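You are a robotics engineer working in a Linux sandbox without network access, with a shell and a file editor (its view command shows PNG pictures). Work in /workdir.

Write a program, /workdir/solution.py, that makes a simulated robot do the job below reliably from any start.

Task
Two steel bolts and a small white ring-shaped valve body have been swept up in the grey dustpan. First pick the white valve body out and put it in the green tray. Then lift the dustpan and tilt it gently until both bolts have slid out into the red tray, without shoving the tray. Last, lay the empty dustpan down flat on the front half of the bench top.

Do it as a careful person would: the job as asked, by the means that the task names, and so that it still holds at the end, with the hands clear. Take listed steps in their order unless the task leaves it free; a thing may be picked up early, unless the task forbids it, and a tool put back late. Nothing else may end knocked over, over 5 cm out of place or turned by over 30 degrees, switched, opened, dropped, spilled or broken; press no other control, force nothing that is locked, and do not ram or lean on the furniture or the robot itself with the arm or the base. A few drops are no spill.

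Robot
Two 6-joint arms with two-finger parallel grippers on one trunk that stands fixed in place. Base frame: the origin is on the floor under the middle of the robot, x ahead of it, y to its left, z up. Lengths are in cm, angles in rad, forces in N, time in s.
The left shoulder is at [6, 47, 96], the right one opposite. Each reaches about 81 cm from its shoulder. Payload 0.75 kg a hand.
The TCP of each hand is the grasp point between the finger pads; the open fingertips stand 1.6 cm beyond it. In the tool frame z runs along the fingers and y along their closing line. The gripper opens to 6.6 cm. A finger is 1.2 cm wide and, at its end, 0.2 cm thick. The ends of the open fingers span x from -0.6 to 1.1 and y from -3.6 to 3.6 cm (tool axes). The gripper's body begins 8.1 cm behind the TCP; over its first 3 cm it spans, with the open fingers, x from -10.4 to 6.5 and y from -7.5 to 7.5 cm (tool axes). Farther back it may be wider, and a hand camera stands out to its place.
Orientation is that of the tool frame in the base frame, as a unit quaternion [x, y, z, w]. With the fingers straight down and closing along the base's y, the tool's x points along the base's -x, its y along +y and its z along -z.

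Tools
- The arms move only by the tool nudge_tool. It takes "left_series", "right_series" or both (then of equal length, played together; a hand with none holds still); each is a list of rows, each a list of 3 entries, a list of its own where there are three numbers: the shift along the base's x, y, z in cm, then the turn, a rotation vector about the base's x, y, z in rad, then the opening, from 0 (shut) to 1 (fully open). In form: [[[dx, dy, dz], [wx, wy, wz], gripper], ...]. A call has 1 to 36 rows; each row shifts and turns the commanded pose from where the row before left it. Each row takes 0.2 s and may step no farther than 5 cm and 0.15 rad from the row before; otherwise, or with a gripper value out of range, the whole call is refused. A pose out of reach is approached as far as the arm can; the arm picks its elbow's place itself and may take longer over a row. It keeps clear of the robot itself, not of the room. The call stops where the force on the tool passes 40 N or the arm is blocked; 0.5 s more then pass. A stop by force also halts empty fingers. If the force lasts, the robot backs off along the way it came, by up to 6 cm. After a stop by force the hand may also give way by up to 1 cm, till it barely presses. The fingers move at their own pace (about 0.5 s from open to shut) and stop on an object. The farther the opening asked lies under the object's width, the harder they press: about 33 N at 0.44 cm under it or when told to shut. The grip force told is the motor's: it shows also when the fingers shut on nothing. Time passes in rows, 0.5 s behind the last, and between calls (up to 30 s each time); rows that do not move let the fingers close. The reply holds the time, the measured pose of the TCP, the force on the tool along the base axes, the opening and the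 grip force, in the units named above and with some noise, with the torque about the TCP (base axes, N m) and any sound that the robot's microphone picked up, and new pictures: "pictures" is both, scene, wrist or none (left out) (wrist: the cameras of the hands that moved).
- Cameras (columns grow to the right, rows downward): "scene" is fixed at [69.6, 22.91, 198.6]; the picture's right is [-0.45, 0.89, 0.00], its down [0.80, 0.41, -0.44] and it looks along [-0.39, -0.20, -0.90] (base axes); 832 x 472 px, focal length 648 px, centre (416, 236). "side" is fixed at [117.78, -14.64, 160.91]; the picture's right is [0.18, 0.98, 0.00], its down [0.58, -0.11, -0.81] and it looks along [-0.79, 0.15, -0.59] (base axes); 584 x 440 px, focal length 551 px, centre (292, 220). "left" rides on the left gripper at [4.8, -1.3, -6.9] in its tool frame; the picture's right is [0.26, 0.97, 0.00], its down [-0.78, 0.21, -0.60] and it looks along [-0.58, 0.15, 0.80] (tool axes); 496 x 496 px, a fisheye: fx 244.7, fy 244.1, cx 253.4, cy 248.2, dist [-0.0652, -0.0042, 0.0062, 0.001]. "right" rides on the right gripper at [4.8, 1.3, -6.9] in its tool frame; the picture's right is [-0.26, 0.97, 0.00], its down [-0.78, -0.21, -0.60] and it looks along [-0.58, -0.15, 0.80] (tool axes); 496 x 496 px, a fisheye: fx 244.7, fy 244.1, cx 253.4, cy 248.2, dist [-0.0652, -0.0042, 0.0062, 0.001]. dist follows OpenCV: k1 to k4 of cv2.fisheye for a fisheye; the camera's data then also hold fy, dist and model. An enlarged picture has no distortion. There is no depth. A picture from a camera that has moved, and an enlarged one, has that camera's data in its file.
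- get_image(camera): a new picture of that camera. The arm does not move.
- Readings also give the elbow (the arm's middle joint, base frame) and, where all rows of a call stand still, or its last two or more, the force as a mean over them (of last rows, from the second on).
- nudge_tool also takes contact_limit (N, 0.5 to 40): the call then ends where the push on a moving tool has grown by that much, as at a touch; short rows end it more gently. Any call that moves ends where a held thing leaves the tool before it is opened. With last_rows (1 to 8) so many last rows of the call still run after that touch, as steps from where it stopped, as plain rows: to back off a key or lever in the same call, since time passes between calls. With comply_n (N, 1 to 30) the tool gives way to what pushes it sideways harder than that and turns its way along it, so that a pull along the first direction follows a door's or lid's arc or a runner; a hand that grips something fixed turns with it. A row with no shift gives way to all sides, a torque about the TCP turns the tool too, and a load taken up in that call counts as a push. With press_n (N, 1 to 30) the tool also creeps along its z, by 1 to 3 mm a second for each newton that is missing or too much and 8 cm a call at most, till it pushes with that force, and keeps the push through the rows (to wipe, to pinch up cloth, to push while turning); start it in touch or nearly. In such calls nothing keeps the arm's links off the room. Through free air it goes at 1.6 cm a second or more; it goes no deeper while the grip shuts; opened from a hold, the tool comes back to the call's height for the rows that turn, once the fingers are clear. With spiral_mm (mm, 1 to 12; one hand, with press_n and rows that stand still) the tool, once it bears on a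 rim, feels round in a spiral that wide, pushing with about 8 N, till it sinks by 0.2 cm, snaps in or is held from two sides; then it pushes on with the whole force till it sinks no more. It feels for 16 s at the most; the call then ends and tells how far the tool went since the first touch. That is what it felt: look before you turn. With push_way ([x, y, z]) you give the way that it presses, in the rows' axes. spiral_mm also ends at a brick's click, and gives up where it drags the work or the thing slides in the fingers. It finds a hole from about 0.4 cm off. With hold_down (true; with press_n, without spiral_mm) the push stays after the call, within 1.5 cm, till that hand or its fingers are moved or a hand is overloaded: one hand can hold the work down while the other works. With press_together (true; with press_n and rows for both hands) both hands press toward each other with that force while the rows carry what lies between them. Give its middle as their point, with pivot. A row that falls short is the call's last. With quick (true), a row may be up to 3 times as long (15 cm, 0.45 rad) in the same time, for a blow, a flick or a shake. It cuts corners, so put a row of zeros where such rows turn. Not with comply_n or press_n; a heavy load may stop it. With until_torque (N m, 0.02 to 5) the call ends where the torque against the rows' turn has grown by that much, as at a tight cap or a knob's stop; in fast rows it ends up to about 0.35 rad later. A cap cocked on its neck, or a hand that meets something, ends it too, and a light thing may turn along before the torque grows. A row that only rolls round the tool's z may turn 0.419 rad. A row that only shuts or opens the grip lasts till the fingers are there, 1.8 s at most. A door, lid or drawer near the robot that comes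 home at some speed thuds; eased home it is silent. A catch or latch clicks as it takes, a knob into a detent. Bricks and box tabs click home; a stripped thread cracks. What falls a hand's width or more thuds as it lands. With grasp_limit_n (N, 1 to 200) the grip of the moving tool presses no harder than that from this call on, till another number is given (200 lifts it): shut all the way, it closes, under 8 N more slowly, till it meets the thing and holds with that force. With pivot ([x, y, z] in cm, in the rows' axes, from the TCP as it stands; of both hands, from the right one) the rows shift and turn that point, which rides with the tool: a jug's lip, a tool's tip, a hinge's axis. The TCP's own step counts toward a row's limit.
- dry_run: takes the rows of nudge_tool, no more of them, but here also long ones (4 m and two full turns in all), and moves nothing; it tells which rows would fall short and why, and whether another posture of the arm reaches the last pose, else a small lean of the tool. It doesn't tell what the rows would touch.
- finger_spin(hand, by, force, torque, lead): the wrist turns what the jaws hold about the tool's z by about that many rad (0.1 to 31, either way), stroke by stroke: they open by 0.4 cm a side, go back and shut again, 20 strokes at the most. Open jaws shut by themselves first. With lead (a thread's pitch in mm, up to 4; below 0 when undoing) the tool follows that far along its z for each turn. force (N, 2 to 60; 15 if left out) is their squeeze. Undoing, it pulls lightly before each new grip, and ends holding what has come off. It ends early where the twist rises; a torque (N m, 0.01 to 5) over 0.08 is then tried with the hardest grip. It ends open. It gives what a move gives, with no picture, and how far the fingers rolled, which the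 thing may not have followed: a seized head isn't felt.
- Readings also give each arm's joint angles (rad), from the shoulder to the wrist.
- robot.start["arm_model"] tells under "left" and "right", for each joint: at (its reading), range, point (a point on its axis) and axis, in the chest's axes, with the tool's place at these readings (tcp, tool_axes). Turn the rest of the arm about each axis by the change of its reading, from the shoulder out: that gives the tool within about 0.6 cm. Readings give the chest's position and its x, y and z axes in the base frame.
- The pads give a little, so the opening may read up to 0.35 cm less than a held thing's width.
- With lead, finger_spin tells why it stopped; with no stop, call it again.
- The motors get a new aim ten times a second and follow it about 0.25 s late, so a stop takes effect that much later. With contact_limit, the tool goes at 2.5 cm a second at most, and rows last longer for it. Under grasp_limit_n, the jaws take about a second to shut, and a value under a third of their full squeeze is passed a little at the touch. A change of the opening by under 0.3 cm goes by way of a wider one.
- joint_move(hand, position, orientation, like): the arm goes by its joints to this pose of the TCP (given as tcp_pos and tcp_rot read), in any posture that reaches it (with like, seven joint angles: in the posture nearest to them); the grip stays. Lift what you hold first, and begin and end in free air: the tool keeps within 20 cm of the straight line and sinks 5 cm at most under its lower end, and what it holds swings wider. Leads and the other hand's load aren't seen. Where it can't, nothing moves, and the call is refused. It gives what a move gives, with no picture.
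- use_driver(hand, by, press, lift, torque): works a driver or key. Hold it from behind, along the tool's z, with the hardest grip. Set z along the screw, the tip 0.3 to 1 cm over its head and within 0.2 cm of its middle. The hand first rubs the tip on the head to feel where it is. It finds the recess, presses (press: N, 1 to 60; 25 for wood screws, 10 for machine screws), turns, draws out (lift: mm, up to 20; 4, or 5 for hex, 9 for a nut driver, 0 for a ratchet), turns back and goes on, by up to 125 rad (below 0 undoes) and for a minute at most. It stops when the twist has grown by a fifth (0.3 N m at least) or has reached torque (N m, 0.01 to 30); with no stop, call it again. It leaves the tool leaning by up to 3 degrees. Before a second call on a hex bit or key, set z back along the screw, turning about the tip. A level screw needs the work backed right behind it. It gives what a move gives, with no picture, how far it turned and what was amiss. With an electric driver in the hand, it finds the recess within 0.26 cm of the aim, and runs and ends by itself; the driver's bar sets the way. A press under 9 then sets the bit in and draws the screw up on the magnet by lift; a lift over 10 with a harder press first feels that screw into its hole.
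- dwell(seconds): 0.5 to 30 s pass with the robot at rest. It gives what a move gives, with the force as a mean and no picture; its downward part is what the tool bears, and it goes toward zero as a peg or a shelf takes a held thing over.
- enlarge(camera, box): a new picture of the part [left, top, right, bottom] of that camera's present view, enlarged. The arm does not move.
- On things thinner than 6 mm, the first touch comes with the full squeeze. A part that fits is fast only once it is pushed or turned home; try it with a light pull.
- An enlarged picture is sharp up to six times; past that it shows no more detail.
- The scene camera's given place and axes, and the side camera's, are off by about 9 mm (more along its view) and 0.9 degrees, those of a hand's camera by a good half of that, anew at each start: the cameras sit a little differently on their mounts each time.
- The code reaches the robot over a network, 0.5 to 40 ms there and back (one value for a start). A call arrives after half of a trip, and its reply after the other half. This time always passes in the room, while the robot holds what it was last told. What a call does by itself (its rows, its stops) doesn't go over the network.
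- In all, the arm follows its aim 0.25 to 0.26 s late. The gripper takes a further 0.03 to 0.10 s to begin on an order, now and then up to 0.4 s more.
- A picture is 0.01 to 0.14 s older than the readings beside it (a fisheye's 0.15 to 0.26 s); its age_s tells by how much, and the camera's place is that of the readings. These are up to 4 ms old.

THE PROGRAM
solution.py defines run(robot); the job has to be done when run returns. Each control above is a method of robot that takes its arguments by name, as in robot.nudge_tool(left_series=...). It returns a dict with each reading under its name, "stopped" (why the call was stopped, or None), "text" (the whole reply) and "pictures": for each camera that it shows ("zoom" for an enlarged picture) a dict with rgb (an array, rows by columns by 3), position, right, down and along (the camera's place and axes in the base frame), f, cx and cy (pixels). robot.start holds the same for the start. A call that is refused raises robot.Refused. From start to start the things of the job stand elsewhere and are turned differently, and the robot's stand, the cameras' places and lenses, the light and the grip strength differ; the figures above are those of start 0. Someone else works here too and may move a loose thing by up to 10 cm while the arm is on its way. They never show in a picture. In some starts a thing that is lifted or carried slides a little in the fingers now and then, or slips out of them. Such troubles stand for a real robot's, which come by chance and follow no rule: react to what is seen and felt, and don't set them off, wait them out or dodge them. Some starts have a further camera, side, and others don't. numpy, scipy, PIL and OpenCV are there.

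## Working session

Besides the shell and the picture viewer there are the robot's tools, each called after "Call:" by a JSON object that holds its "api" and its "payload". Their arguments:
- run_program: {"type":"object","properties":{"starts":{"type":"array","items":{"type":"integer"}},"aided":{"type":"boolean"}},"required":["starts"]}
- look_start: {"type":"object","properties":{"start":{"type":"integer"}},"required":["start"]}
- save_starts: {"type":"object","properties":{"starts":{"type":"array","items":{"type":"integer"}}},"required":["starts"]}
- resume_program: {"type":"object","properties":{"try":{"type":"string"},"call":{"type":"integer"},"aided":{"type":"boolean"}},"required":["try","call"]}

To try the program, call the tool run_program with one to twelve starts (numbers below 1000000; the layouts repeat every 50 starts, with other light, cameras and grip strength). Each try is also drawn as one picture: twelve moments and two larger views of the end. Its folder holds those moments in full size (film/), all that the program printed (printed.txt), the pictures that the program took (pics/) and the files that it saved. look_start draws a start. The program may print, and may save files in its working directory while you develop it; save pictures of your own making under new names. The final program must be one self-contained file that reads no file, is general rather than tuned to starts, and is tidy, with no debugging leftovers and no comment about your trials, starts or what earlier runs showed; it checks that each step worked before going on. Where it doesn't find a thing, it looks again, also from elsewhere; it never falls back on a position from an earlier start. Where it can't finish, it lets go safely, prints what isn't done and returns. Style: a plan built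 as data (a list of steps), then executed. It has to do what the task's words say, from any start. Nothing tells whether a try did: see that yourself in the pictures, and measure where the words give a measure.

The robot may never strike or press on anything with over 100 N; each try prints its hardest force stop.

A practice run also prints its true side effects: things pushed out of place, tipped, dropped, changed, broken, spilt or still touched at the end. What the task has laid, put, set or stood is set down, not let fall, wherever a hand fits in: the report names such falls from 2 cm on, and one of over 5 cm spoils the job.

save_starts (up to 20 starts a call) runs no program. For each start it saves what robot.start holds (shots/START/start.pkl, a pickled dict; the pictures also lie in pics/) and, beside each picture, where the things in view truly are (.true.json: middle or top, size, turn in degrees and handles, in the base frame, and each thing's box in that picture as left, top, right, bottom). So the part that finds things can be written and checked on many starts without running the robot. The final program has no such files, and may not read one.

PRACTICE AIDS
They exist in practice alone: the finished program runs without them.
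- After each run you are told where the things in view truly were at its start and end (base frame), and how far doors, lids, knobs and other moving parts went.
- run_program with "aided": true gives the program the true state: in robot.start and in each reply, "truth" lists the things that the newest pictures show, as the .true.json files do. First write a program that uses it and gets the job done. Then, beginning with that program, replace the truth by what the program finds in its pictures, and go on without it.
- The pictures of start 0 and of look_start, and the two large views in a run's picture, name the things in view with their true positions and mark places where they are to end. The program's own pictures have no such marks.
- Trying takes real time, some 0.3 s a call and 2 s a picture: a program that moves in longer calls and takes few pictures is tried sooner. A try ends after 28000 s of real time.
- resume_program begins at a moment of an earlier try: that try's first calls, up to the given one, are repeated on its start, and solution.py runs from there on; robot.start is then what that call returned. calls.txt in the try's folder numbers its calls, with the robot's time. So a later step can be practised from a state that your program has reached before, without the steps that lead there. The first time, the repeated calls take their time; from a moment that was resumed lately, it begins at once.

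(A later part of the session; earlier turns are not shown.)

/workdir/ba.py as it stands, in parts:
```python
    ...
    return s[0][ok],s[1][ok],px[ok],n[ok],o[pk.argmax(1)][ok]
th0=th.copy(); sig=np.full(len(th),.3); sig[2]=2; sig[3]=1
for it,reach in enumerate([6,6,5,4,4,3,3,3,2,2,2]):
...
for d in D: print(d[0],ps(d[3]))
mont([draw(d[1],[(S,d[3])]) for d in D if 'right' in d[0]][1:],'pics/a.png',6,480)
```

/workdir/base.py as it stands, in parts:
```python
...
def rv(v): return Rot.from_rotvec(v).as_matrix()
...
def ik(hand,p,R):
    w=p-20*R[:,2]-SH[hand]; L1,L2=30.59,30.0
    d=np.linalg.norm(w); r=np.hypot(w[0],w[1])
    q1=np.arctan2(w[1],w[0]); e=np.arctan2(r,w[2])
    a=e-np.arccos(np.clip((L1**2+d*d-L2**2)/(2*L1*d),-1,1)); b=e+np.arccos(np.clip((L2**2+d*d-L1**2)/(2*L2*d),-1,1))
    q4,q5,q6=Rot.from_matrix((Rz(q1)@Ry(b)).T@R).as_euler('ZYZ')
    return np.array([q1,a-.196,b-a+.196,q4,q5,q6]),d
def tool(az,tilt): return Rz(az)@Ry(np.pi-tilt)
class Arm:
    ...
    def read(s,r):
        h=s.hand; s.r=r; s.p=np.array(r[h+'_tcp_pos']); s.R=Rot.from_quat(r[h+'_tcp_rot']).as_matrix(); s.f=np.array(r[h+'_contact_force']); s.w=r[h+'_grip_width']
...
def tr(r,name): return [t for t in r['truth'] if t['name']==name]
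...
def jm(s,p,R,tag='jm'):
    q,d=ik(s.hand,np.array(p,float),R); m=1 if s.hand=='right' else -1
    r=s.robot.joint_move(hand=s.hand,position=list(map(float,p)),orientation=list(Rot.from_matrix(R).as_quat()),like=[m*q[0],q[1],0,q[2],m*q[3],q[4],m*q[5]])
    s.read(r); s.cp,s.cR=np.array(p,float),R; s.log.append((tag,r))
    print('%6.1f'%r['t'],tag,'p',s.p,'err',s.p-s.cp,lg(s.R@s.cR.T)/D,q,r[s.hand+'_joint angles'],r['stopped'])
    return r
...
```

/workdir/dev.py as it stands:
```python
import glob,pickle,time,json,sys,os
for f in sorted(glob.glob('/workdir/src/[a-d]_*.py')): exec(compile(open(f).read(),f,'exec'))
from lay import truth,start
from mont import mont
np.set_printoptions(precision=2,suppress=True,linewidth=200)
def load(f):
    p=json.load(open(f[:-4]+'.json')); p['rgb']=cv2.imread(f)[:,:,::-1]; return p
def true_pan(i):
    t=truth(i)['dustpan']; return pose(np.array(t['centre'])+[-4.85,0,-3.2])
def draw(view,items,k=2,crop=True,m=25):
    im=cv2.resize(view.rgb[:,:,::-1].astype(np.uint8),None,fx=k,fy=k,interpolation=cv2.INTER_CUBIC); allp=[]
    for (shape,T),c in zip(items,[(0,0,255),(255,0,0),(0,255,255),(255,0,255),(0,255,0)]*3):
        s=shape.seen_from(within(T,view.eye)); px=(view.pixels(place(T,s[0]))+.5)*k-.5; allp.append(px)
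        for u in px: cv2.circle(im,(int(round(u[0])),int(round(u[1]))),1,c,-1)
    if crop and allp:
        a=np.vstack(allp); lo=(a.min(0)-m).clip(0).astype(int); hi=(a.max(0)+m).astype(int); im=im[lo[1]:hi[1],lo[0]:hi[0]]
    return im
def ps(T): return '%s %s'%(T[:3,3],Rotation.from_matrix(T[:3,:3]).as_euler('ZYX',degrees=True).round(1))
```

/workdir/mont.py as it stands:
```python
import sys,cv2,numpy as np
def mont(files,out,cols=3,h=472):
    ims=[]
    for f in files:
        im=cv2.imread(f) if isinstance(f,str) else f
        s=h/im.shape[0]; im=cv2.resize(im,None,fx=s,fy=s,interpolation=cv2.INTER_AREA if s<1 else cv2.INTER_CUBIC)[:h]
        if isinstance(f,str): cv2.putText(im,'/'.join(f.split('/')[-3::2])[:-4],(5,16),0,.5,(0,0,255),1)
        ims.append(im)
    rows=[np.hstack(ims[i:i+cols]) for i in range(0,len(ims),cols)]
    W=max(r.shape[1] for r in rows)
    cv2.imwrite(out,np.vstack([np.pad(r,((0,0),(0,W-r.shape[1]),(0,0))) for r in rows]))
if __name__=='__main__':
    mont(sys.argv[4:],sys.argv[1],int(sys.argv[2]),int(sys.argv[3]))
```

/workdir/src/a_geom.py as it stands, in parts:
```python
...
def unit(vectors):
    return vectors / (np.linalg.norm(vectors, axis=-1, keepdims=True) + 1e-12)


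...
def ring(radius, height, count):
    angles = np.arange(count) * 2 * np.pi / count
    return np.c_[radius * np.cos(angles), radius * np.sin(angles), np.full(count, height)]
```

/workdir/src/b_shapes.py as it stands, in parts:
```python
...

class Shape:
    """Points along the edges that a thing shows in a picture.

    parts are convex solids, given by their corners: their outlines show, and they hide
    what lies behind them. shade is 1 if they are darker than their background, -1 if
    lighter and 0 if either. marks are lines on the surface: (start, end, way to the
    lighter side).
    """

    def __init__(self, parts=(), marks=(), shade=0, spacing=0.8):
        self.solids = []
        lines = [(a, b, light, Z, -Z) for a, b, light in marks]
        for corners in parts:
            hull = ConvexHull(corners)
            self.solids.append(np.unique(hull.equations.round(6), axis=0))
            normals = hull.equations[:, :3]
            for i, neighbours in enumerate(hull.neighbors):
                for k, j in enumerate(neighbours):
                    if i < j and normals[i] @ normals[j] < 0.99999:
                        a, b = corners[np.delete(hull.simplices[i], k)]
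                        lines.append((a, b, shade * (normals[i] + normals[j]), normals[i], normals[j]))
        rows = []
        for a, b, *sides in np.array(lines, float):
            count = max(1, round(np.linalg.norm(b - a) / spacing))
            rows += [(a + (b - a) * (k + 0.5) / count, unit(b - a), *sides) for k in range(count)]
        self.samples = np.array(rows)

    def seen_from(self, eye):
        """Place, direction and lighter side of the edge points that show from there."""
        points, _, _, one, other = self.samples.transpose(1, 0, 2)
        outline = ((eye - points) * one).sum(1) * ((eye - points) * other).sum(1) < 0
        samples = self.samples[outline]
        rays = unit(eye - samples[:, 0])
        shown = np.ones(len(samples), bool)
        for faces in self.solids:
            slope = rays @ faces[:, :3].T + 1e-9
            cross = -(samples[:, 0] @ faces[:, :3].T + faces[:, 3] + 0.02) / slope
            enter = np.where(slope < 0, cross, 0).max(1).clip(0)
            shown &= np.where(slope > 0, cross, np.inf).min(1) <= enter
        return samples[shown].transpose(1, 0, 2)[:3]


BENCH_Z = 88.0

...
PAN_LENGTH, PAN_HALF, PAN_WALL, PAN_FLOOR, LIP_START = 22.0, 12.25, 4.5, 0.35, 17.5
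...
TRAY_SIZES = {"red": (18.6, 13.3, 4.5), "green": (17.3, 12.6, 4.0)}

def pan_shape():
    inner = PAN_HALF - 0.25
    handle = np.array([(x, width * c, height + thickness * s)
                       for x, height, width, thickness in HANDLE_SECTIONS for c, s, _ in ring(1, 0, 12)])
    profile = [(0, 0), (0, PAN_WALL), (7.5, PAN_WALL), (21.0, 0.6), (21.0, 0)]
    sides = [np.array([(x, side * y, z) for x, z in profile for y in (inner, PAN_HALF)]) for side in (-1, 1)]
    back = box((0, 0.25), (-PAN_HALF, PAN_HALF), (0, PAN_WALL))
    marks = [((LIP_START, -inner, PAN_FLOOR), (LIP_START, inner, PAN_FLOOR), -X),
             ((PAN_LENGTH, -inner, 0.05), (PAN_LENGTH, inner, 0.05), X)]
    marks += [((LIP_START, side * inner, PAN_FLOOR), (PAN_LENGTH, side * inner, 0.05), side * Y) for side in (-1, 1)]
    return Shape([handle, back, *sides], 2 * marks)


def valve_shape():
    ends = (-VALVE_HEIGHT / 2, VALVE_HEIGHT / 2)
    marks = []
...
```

View /workdir/start0/pics/000_scene.png

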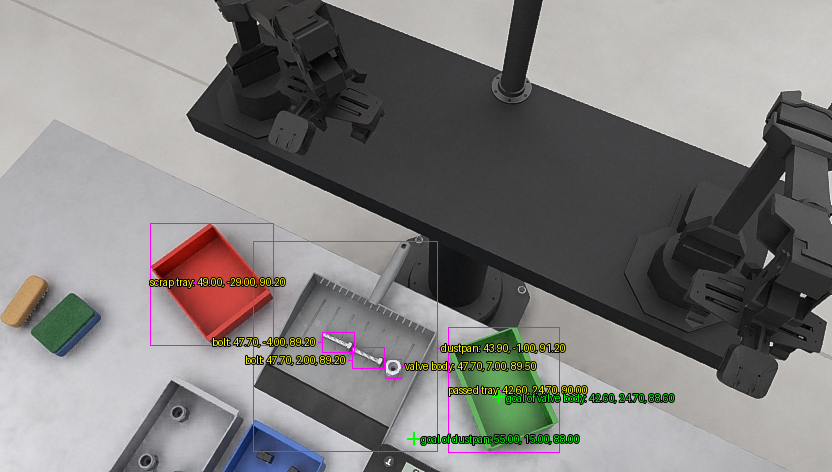

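```bash
cd /workdir; python3 mont.py pics/m1.png 3 496 runs/010_start0/pics/003_left.png runs/010_start0/pics/005_left.png runs/010_start0/pics/007_left.png runs/010_start0/pics/008_left.png runs/010_start0/pics/011_left.png runs/006_start0/pics/003_right.png runs/010_start0/pics/018_right.png runs/010_start0/pics/020_right.png runs/010_start0/pics/024_right.png
```

```text
(no output)
```

View /workdir/pics/m1.png

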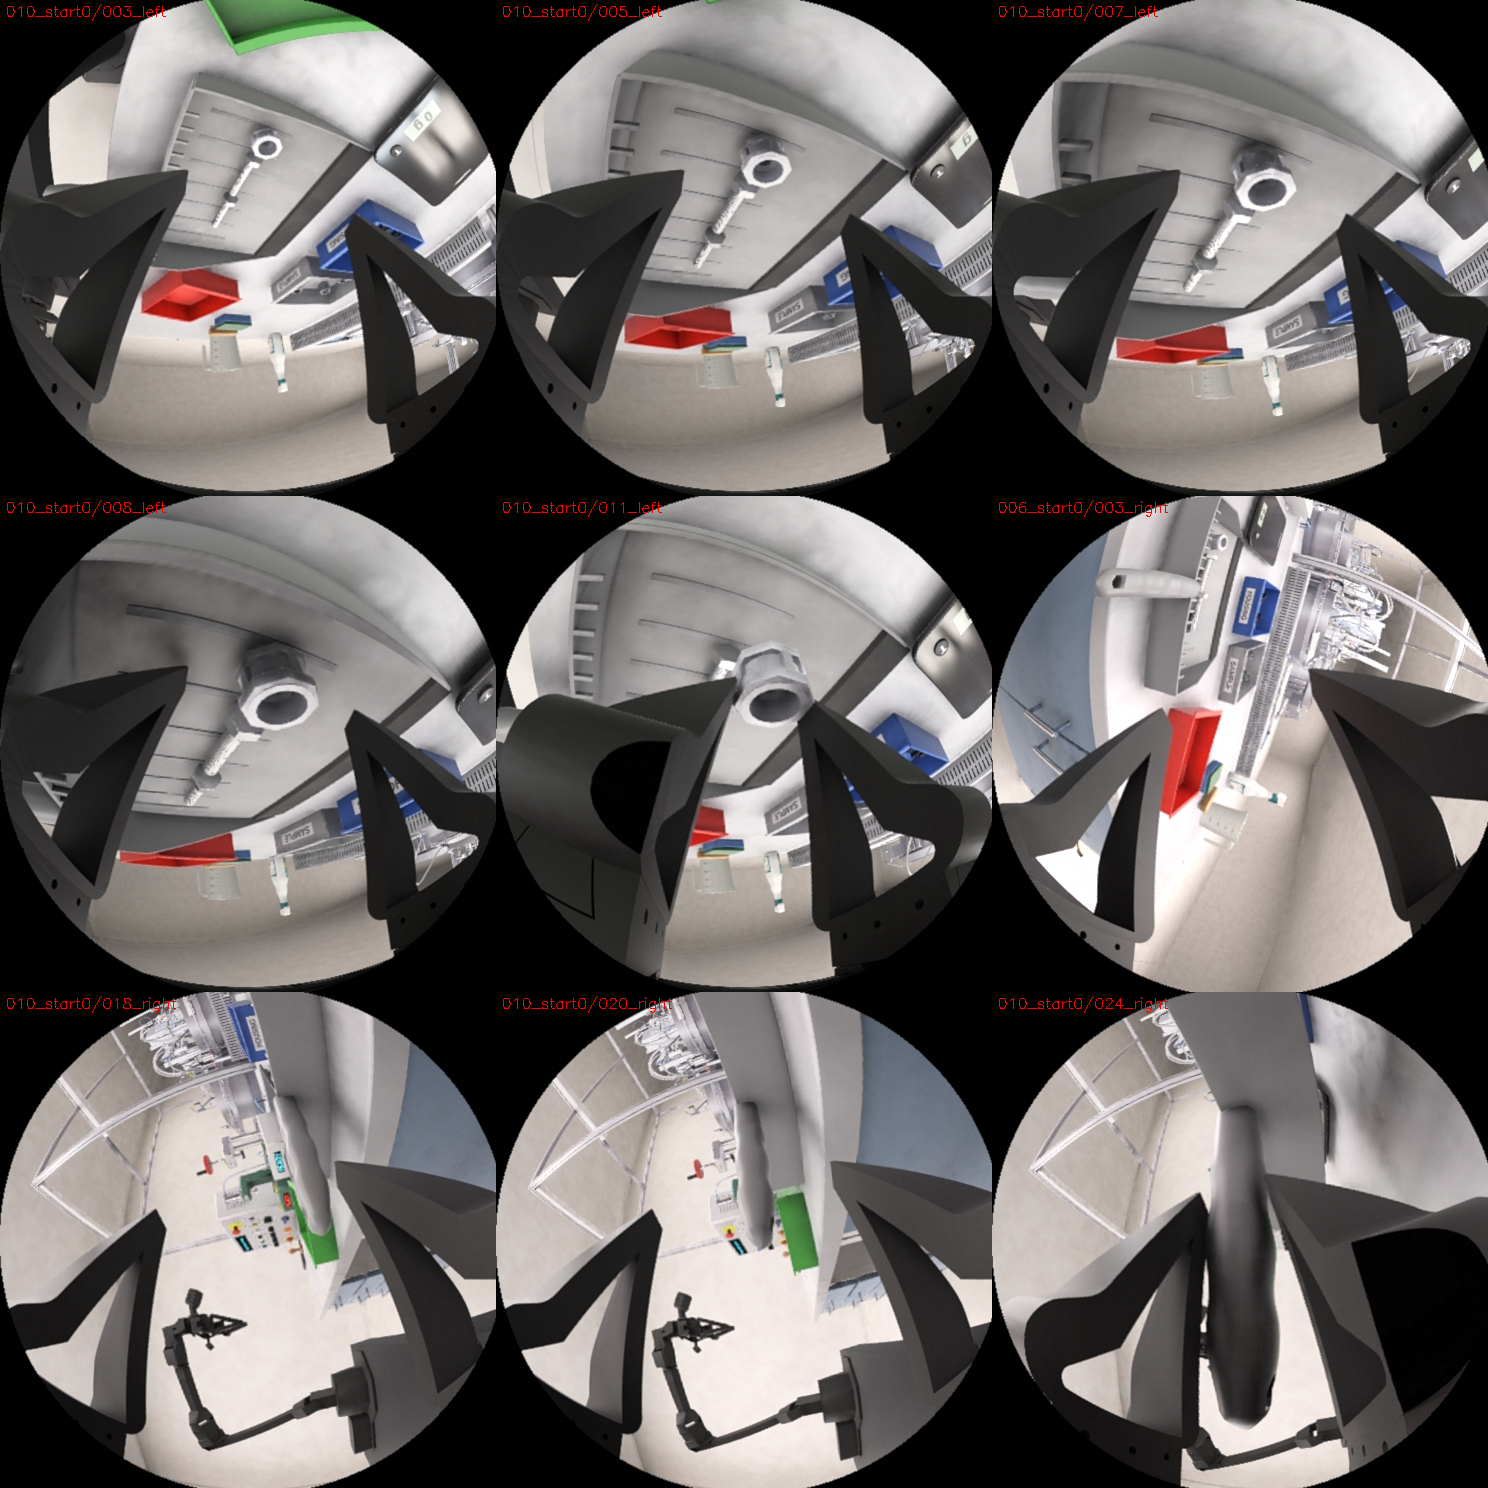

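View /workdir/runs/010_start0/pics/002_zoom.png

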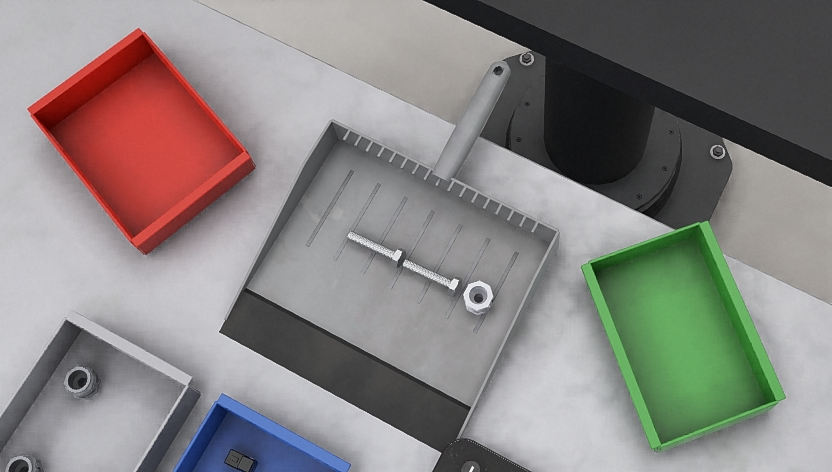

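```bash
cd /workdir; sed -i 's/^th=np.array(\[4.4,.25,7.5,21,.6,.35,17.5,.35,22,.05,12.0,-12.3,.6,.*$/th=np.array([4.6,.3,5,21.4,.6,.38,17.45,.38,22.05,.1,12.25,-12.3,.4, 4.2,1.05,.9, 4.5,1.1,.9, 4.9,1.2,1., 5.2,1.15,1., 5.3,1.,.8, 5.3,.35,.45])/; s/sig\[2\]=2; sig\[3\]=1/sig[2]=1; sig[3]=.5; sig[[1,5]]=.002; sig[[7,9]]=.02; sig[13:]=.1/' ba.py; time python3 ba.py
```

```text
[0.5  0.25 0.25 0.25 0.25 0.25 0.25 0.25 0.25 0.25 0.25 0.25 0.25 0.5  0.5  0.5  0.25 0.25 0.25 0.25 0.25 0.25]
{'wall': 4.63, 'thick': 0.3, 'flat': 5.42, 'wend': 20.98, 'wendz': 0.34, 'floor': 0.38, 'ls': 17.43, 'lsz': 0.46, 'L': 22.09, 'Lz': 0.01, 'lh': 12.11, 'hend': -12.25, 'hroot': 0.35, 'z0': 4.33, 'w0': 1.08, 't0': 1.0, 'z1': 4.59, 'w1': 1.22, 't1': 1.09, 'z2': 4.81, 'w2': 1.2, 't2': 0.99, 'z3': 5.23, 'w3': 1.11, 't3': 1.08, 'z4': 5.3, 'w4': 1.07, 't4': 0.76, 'z5': 5.33, 'w5': 0.32, 't5': 0.42}
003_start0001_zoom [37.35 -2.13 85.34] [ 0.6  4.2 -5.5]
003_start0002_zoom [37.76 -2.25 85.76] [-0.2 -0.8  0.1]
003_start0003_zoom [39.21 -2.86 88.62] [ 1.7 -0.4 -2.3]
003_start0000_right [39.59 -2.98 87.87] [ 0.6 -1.1 -4.2]
004_start0020_right [39.38 -2.   88.74] [ 1.2 -1.9 -4. ]
004_start0021_right [39.14 -1.8  88.79] [ 1.4 -1.8 -4.2]
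006_start0003_right [39.79 -0.47 89.08] [ 0.8 -2.8 -2.4]
006_start0005_right [39.57 -0.51 88.53] [ 0.9 -2.7 -2.8]
006_start0012_right [39.75 -0.41 89.06] [ 1.2 -2.8 -2.4]
006_start0014_right [39.22 -0.65 88.87] [ 0.6 -2.5 -2.8]
007_start0002_right [39.37  0.49 89.71] [ 2.3 -3.5 -2.2]
007_start0013_right [38.27  0.84 89.78] [ 0.8 -3.3 -1.9]
007_start0026_right [38.14  0.06 89.1 ] [ 0.6 -3.  -2.3]
008_start0002_zoom [37.35 -2.16 85.28] [ 0.6  4.4 -5.4]
008_start0003_left [38.47  0.34 87.72] [-0.1  2.4  0.3]
008_start0018_right [40.27 -1.64 90.01] [ 4.  -3.7 -1. ]
008_start0019_right [39.27 -1.05 89.81] [ 0.2 -4.2 -1.9]
009_start6002_zoom [41.99 -5.76 85.38] [ 0.  -0.7 -0.6]
009_start6003_left [40.51 -6.19 86.69] [ 0.1  0.1 -0.6]
009_start6018_right [37.52 -3.3  87.98] [1.9 3.3 3.3]
009_start6020_right [38.92 -4.32 85.01] [-6.7  7.  -1.1]
010_start0020_right [38.97 -0.67 89.64] [ 1.2 -4.1 -0.9]
real	1m16.617s
user	1m15.569s
sys	0m1.093s
```

View /workdir/runs/010_start0/pics/006_zoom.png

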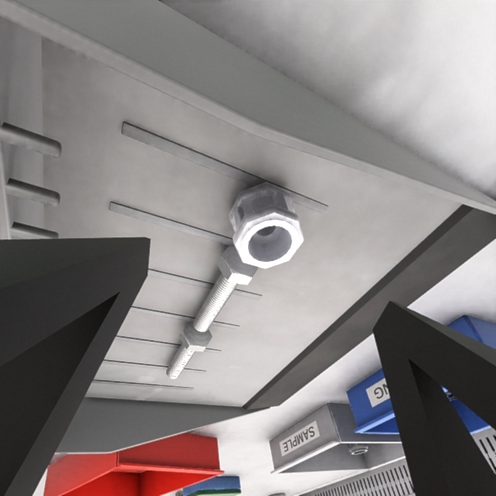

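```bash
cd /workdir; python3 - <<'E'
s=open('src/b_shapes.py').read()
a=s.index('class Shape:'); b=s.index('BENCH_Z = 88.0')
s=s[:a]+'''class Shape:
    """Points along the edges that a thing shows in a picture.

    A line is (start, end, way to its lighter side, normal, normal) and shows to an eye
    that both normals face. solids are convex, given by their corners, and hide lines.
    """

    def __init__(self, lines, solids=(), spacing=0.8):
        self.solids = [np.unique(ConvexHull(corners).equations.round(6), axis=0) for corners in solids]
        rows = []
        for a, b, *sides in np.array(lines, float):
            count = max(1, round(np.linalg.norm(b - a) / spacing))
            rows += [(a + (b - a) * (k + 0.5) / count, unit(b - a), *sides) for k in range(count)]
        self.samples = np.array(rows)

    def seen_from(self, eye):
        """Place, direction and lighter side of the edge points that show from there."""
        facing = ((eye - self.samples[:, :1]) * self.samples[:, 3:]).sum(2) > 0
        samples = self.samples[facing.all(1)]
        rays = unit(eye - samples[:, 0])
        shown = np.ones(len(samples), bool)
        for faces in self.solids:
            slope = rays @ faces[:, :3].T + 1e-9
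            cross = -(samples[:, 0] @ faces[:, :3].T + faces[:, 3] + 0.02) / slope
            enter = np.where(slope < 0, cross, 0).max(1).clip(0)
            shown &= np.where(slope > 0, cross, np.inf).min(1) <= enter
        return samples[shown].transpose(1, 0, 2)[:3]


def solid_lines(corners, shade=0):
    """Outline and creases of a convex solid lit from above.

    shade is 1 if its sides are darker than what lies behind them, -1 if all of it is
    lighter, and 0 if that isn't known.
    """
    hull = ConvexHull(corners)
    lines = []
    for face, one, neighbours in zip(hull.simplices, hull.equations[:, :3], hull.neighbors):
        for k, other in enumerate(hull.equations[neighbours, :3]):
            a, b = corners[np.delete(face, k)]
            if one @ other < 0.99999:
                lines.append((a, b, shade * (shade < 0 or one[2] < 0.5) * (one + other), one, -other))
            if shade > 0 and one[2] - other[2] > 0.7:
                lines.append((a, b, one - other, one, other))
    return lines


def mark(start, end, light):
    """A line on a face that looks up."""
    return start, end, light, Z, Z


'''+s[b:]
a=s.index('def pan_shape'); 
s=s[:a]+'''def pan_shape():
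    inner = PAN_HALF - 0.25
    handle = np.array([(x, width * c, height + thickness * s)
                       for x, height, width, thickness in HANDLE_SECTIONS for c, s, _ in ring(1, 0, 12)])
    return Shape(solid_lines(handle), [handle])


def tray_box(colour):
    length, width, height = TRAY_SIZES[colour]
    return box((-length / 2, length / 2), (-width / 2, width / 2), (0, height))


PAN = pan_shape()
TRAYS = {colour: Shape(solid_lines(tray_box(colour), -1)) for colour in TRAY_SIZES}
'''
open('src/b_shapes.py','w').write(s)
s=open('ba.py').read()
a=s.index('names='); b=s.index('F=[')
s=s[:a]+'''names=['wall','thick','flat','wend','wendz','floor','ls','lsz','L','Lz','lh','hend','hroot']+[f'{k}{i}' for i in range(6) for k in 'zwt']+['midz','bwall']
th=np.array([4.55,.27,5.4,21.,.6,.38,17.45,.42,22.05,.05,12.1,-12.25,.35, 4.3,1.08,1., 4.55,1.2,1.05, 4.85,1.2,1., 5.2,1.12,1.05, 5.3,1.05,.8, 5.33,.33,.42, 2.6,4.55])
def build(th,spacing=.6):
    wall,thick,flat,wend,wendz,floor,ls,lsz,L,Lz,lh,hend,hroot=th[:13]; inner=12.25-thick; midz,bw=th[31:]
    xs=[hroot,-3,-6.5,-9.5,hend+.9,hend]
    handle=np.array([(x,w*c,h+t*s) for x,(h,w,t) in zip(xs,th[13:31].reshape(6,3)) for c,s,_ in ring(1,0,12)])
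    sides=[np.array([(x,sd*y,z) for y in(inner,12.25) for x,z in [(0,0),(0,wall),(flat,wall),(wend,wendz),(wend,0)]]) for sd in(-1,1)]
    back=box([0,thick],(-12.2,12.2),(0,bw)); fl=box([.1,ls],(-12.15,12.15),(-.0,floor))
    marks=[mark((ls,-inner,lsz),(ls,inner,lsz),-X),mark((L,-lh,Lz),(L,lh,Lz),X)]+[mark((ls,sd*lh,lsz),(L,sd*lh,Lz),sd*Y) for sd in(-1,1)]
    return Shape(solid_lines(handle)+sum((solid_lines(w,1) for w in [back,*sides]),[])+marks,[handle,back,*sides,fl],spacing=spacing)
'''+s[b:]
s=s.replace("sig[[1,5]]=.002","sig[5]=.002; sig[1]=.03")
s=s.replace("mont([draw","pickle.dump(th,open('th.pkl','wb')); mont([draw(d[1],[(S,d[3])],3) for d in D if 'right' not in d[0]][1:],'pics/b.png',3,700)\nmont([draw")
open('ba.py','w').write(s)
E
time python3 ba.py
```

```text
[0.25 0.25 0.5  0.25 0.25 0.25 0.25 0.25 0.25 0.25 0.25 0.25 0.25 0.25 0.25 0.5  0.5  0.25 0.25 0.5  0.25 0.25]
{'wall': 4.68, 'thick': 0.03, 'flat': 5.38, 'wend': 20.47, 'wendz': 0.29, 'floor': 0.38, 'ls': 17.05, 'lsz': 0.51, 'L': 21.65, 'Lz': 0.02, 'lh': 12.24, 'hend': -12.58, 'hroot': 0.6, 'z0': 4.36, 'w0': 1.05, 't0': 0.96, 'z1': 4.6, 'w1': 1.24, 't1': 1.07, 'z2': 4.71, 'w2': 1.2, 't2': 0.88, 'z3': 5.22, 'w3': 1.13, 't3': 1.03, 'z4': 5.3, 'w4': 1.08, 't4': 0.89, 'z5': 5.51, 'w5': 0.27, 't5': 0.27, 'midz': 2.6, 'bwall': 4.73}
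003_start0001_zoom [38.   -1.42 86.68] [-0.1  1.8  0.3]
003_start0002_zoom [37.46 -2.14 85.48] [ 0.4  0.9 -0.4]
003_start0003_zoom [39.56 -2.81 87.84] [ 1.9  3.1 -2.4]
003_start0000_right [39.71 -2.97 87.99] [ 1.  -1.4 -3.7]
004_start0020_right [39.52 -1.96 88.73] [ 1.6 -2.1 -3.9]
004_start0021_right [39.42 -1.77 88.71] [ 1.7 -2.1 -4.1]
006_start0003_right [39.96 -0.49 89.04] [ 0.6 -3.1 -2.4]
006_start0005_right [39.76 -0.55 88.53] [ 0.5 -2.9 -2.9]
006_start0012_right [39.83 -0.41 89.06] [ 1.1 -3.  -2.4]
006_start0014_right [39.73 -0.67 88.67] [ 0.6 -3.  -2.7]
007_start0002_right [39.35  0.57 89.7 ] [ 1.5 -2.8 -2.5]
007_start0013_right [38.26  0.84 89.77] [ 0.8 -3.2 -1.8]
007_start0026_right [38.19  0.06 89.07] [ 0.6 -3.6 -2.3]
008_start0002_zoom [38.   -1.42 86.72] [-0.1  2.   0.3]
008_start0003_left [38.5   0.2  87.58] [-0.   1.3  1.4]
008_start0018_right [39.76 -1.36 89.89] [ 0.1 -4.6 -1.8]
008_start0019_right [39.11 -0.95 89.79] [-0.9 -4.2 -1.6]
009_start6002_zoom [42.32 -5.71 84.73] [ 0.1 -3.7  0.2]
009_start6003_left [40.78 -6.26 86.7 ] [ 0.7 -0.2  0.3]
009_start6018_right [40.86 -2.96 88.67] [ 2.1 -2.8 -2.3]
009_start6020_right [42.27 -9.07 89.18] [-4.9 -1.7 -0.9]
010_start0020_right [39.25 -0.48 89.6 ] [ 2.  -3.8 -0.8]
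real	2m14.499s
user	2m41.107s
sys	0m1.213s
```

View /workdir/pics/b.png

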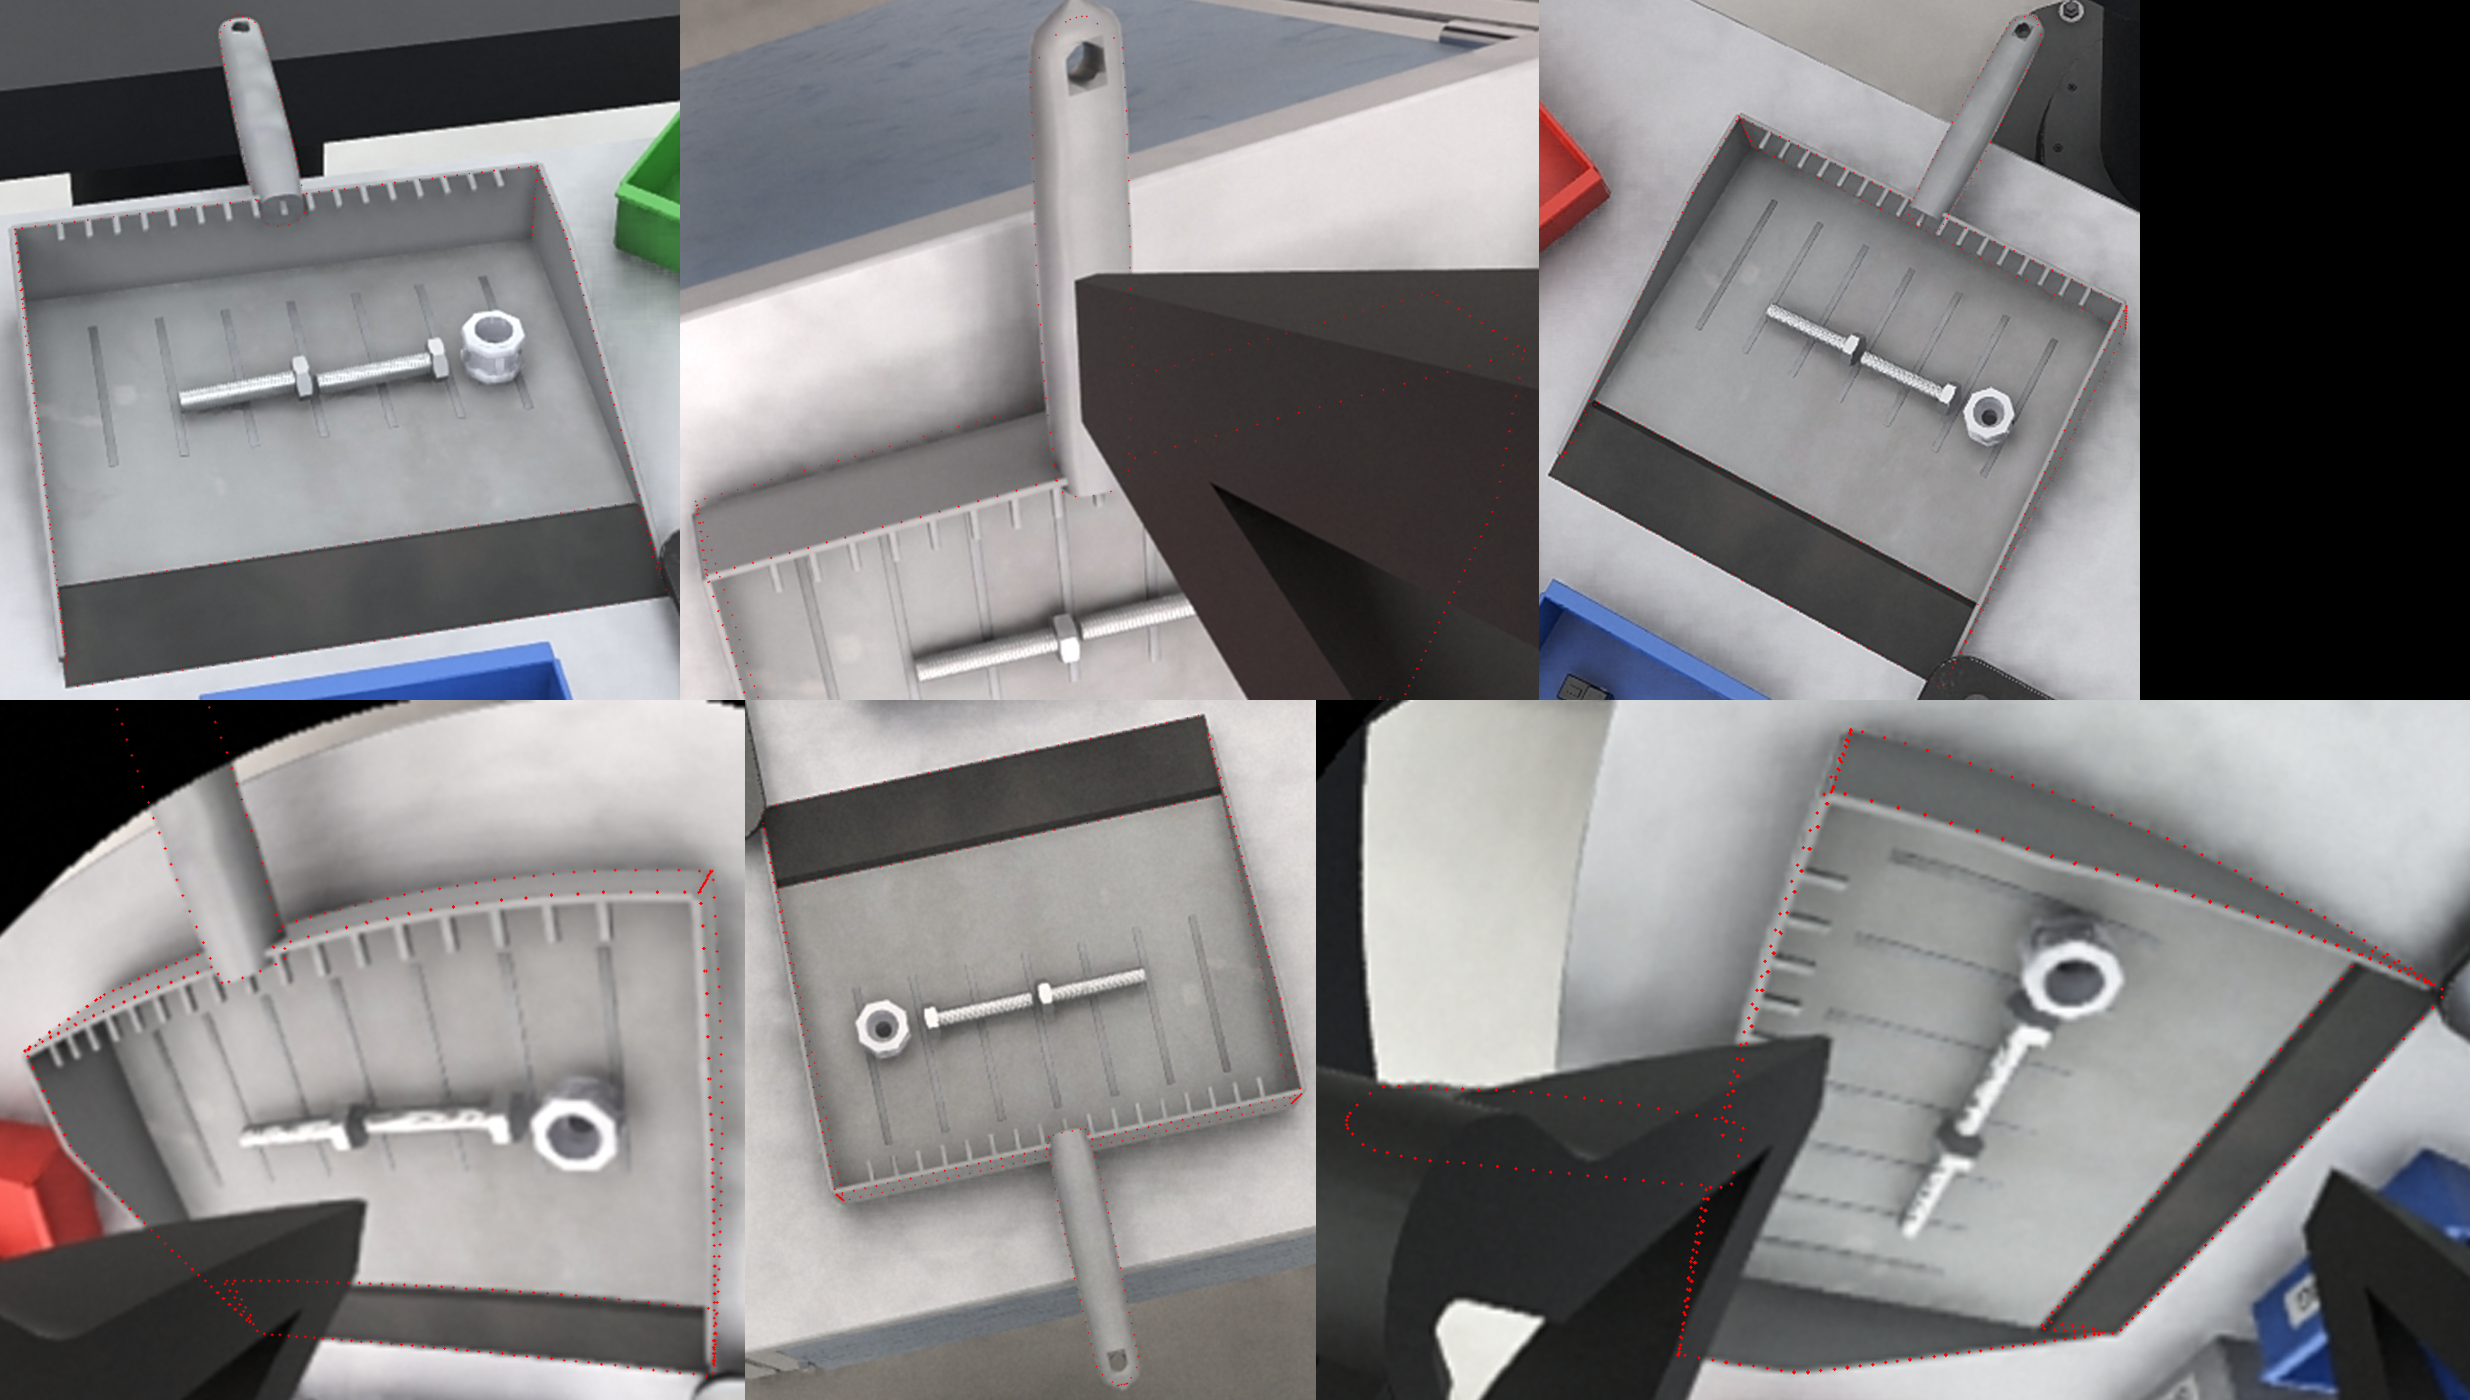

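```bash
cd /workdir; cat > exp.py <<'E'
def run(robot):
    log=[]
    try: job(robot,log)
    finally:
        print('\n'*3000)
def job(robot,log):
    L=Arm(robot,'left',log); A=Arm(robot,'right',log); s=robot.start
    c=np.array(tr(s,'dustpan')[0]['centre'])+[-4.85,0,-3.2]
    def look(arm,eye,at,box=(120,115,386,381)):
        m=1 if arm.hand=='right' else -1
        al=np.array([-.58,-.15*m,.8]); al/=np.linalg.norm(al); eye=c+eye; d=c+at-eye; d/=np.linalg.norm(d)
        best=None
        for roll in np.arange(0,360,10):
            R=rv(d*roll*D)@Rot.align_vectors([d],[al])[0].as_matrix(); p=eye-R@[4.8,1.3*m,-6.9]; q,dd=ik(arm.hand,p,R)
            cost=max(0,dd-52)*5+max(0,q[4]-1.9)*50+abs(q[3])+abs(q[5])+max(0,100-(p-20*R[:,2])[2])*3+max(0,97-p[2])*5
            if best is None or cost<best[0]: best=(cost,p,R)
        print(best[0]); arm.jm(best[1],best[2]); robot.enlarge(camera=arm.hand,box=list(box))
    look(A,[-14,-22,20],[4,0,2])
    look(A,[6,-30,14],[6,0,2])
    look(A,[4,-8,34],[5,0,2])
    A.jm([20,-50,118],tool(0,0))
    look(L,[7,32,13],[6,0,2])
    look(L,[-20,8,22],[3,0,2])
    look(L,[8,12,32],[6,0,2])
E
cat base.py exp.py > solution.py
```

```text
(no output)
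```

Call:
{"api": "run_program", "payload": {"starts": [6], "aided": true}}

```text
start 6: the program ran to its end; ended at 15 s after 13 calls; force stops 0; side effects: none; picture: runs/011_start6/film.png
truly, at the start (base frame, cm): valve body middle [47.7, 2.0, 89.5], turned -90.0 degrees; passed tray middle [42.2, 30.6, 90.0], turned 133.0 degrees; dustpan middle [43.9, -6.0, 91.2], turned 0.0 degrees; scrap tray middle [49.8, -41.8, 90.2], turned 166.0 degrees; bolt middle [47.7, -3.0, 89.2], turned -90.0 degrees; bolt middle [47.7, -9.0, 89.2], turned -90.0 degrees; bench top top [55.0, 10.0, 88.0], turned -90.0 degrees
truly, at the end (base frame, cm): valve body middle [47.7, 2.0, 89.5], turned -90.0 degrees; passed tray middle [42.2, 30.6, 90.0], turned 133.0 degrees; dustpan middle [43.9, -6.0, 91.2], turned 0.0 degrees; scrap tray middle [49.8, -41.8, 90.2], turned 166.0 degrees; bolt middle [47.7, -3.0, 89.2], turned -90.0 degrees; bolt middle [47.7, -9.0, 89.2], turned -90.0 degrees; bench top top [55.0, 10.0, 88.0], turned -90.0 degrees; kitchen scale tare button middle [61.4, 8.5, 89.9], slid to -0.0 (shut 0.0, open 0.2); connector housing middle [69.8, -4.0, 89.1], turned -99.0 degrees; kitchen scale middle [70.0, 14.0, 88.9], turned -90.0 degrees; connector housing middle [69.8, -9.8, 89.1], turned -87.0 degrees; connector housing middle [74.8, -4.0, 89.1], turned -82.0 degrees; housing tray middle [75.0, -7.0, 90.2], turned -90.0 degrees; connector housing middle [74.8, -9.8, 89.1], turned -105.0 degrees; connector housing middle [79.8, -4.0, 89.1], turned -92.0 degrees; connector housing middle [79.8, -9.8, 89.1], turned -117.0 degrees
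truly, parts that move: kitchen scale tare button slides from 0 (shut) to 2 (open) mm: -0 at the start, -0 to -0 on the way, -0 at the end; seal test button slides from 0 (shut) to 4 (open) mm: -0 at the start, -0 to -0 on the way, -0 at the end; pressure plate slides from 0 (shut) to 52 (open) mm: 0 at the start, 0 to 0 on the way, 0 at the end
```

```bash
cd /workdir; python3 mont.py pics/m1.png 3 744 runs/011_start6/pics/*zoom.png
```

```text
(no output)
```

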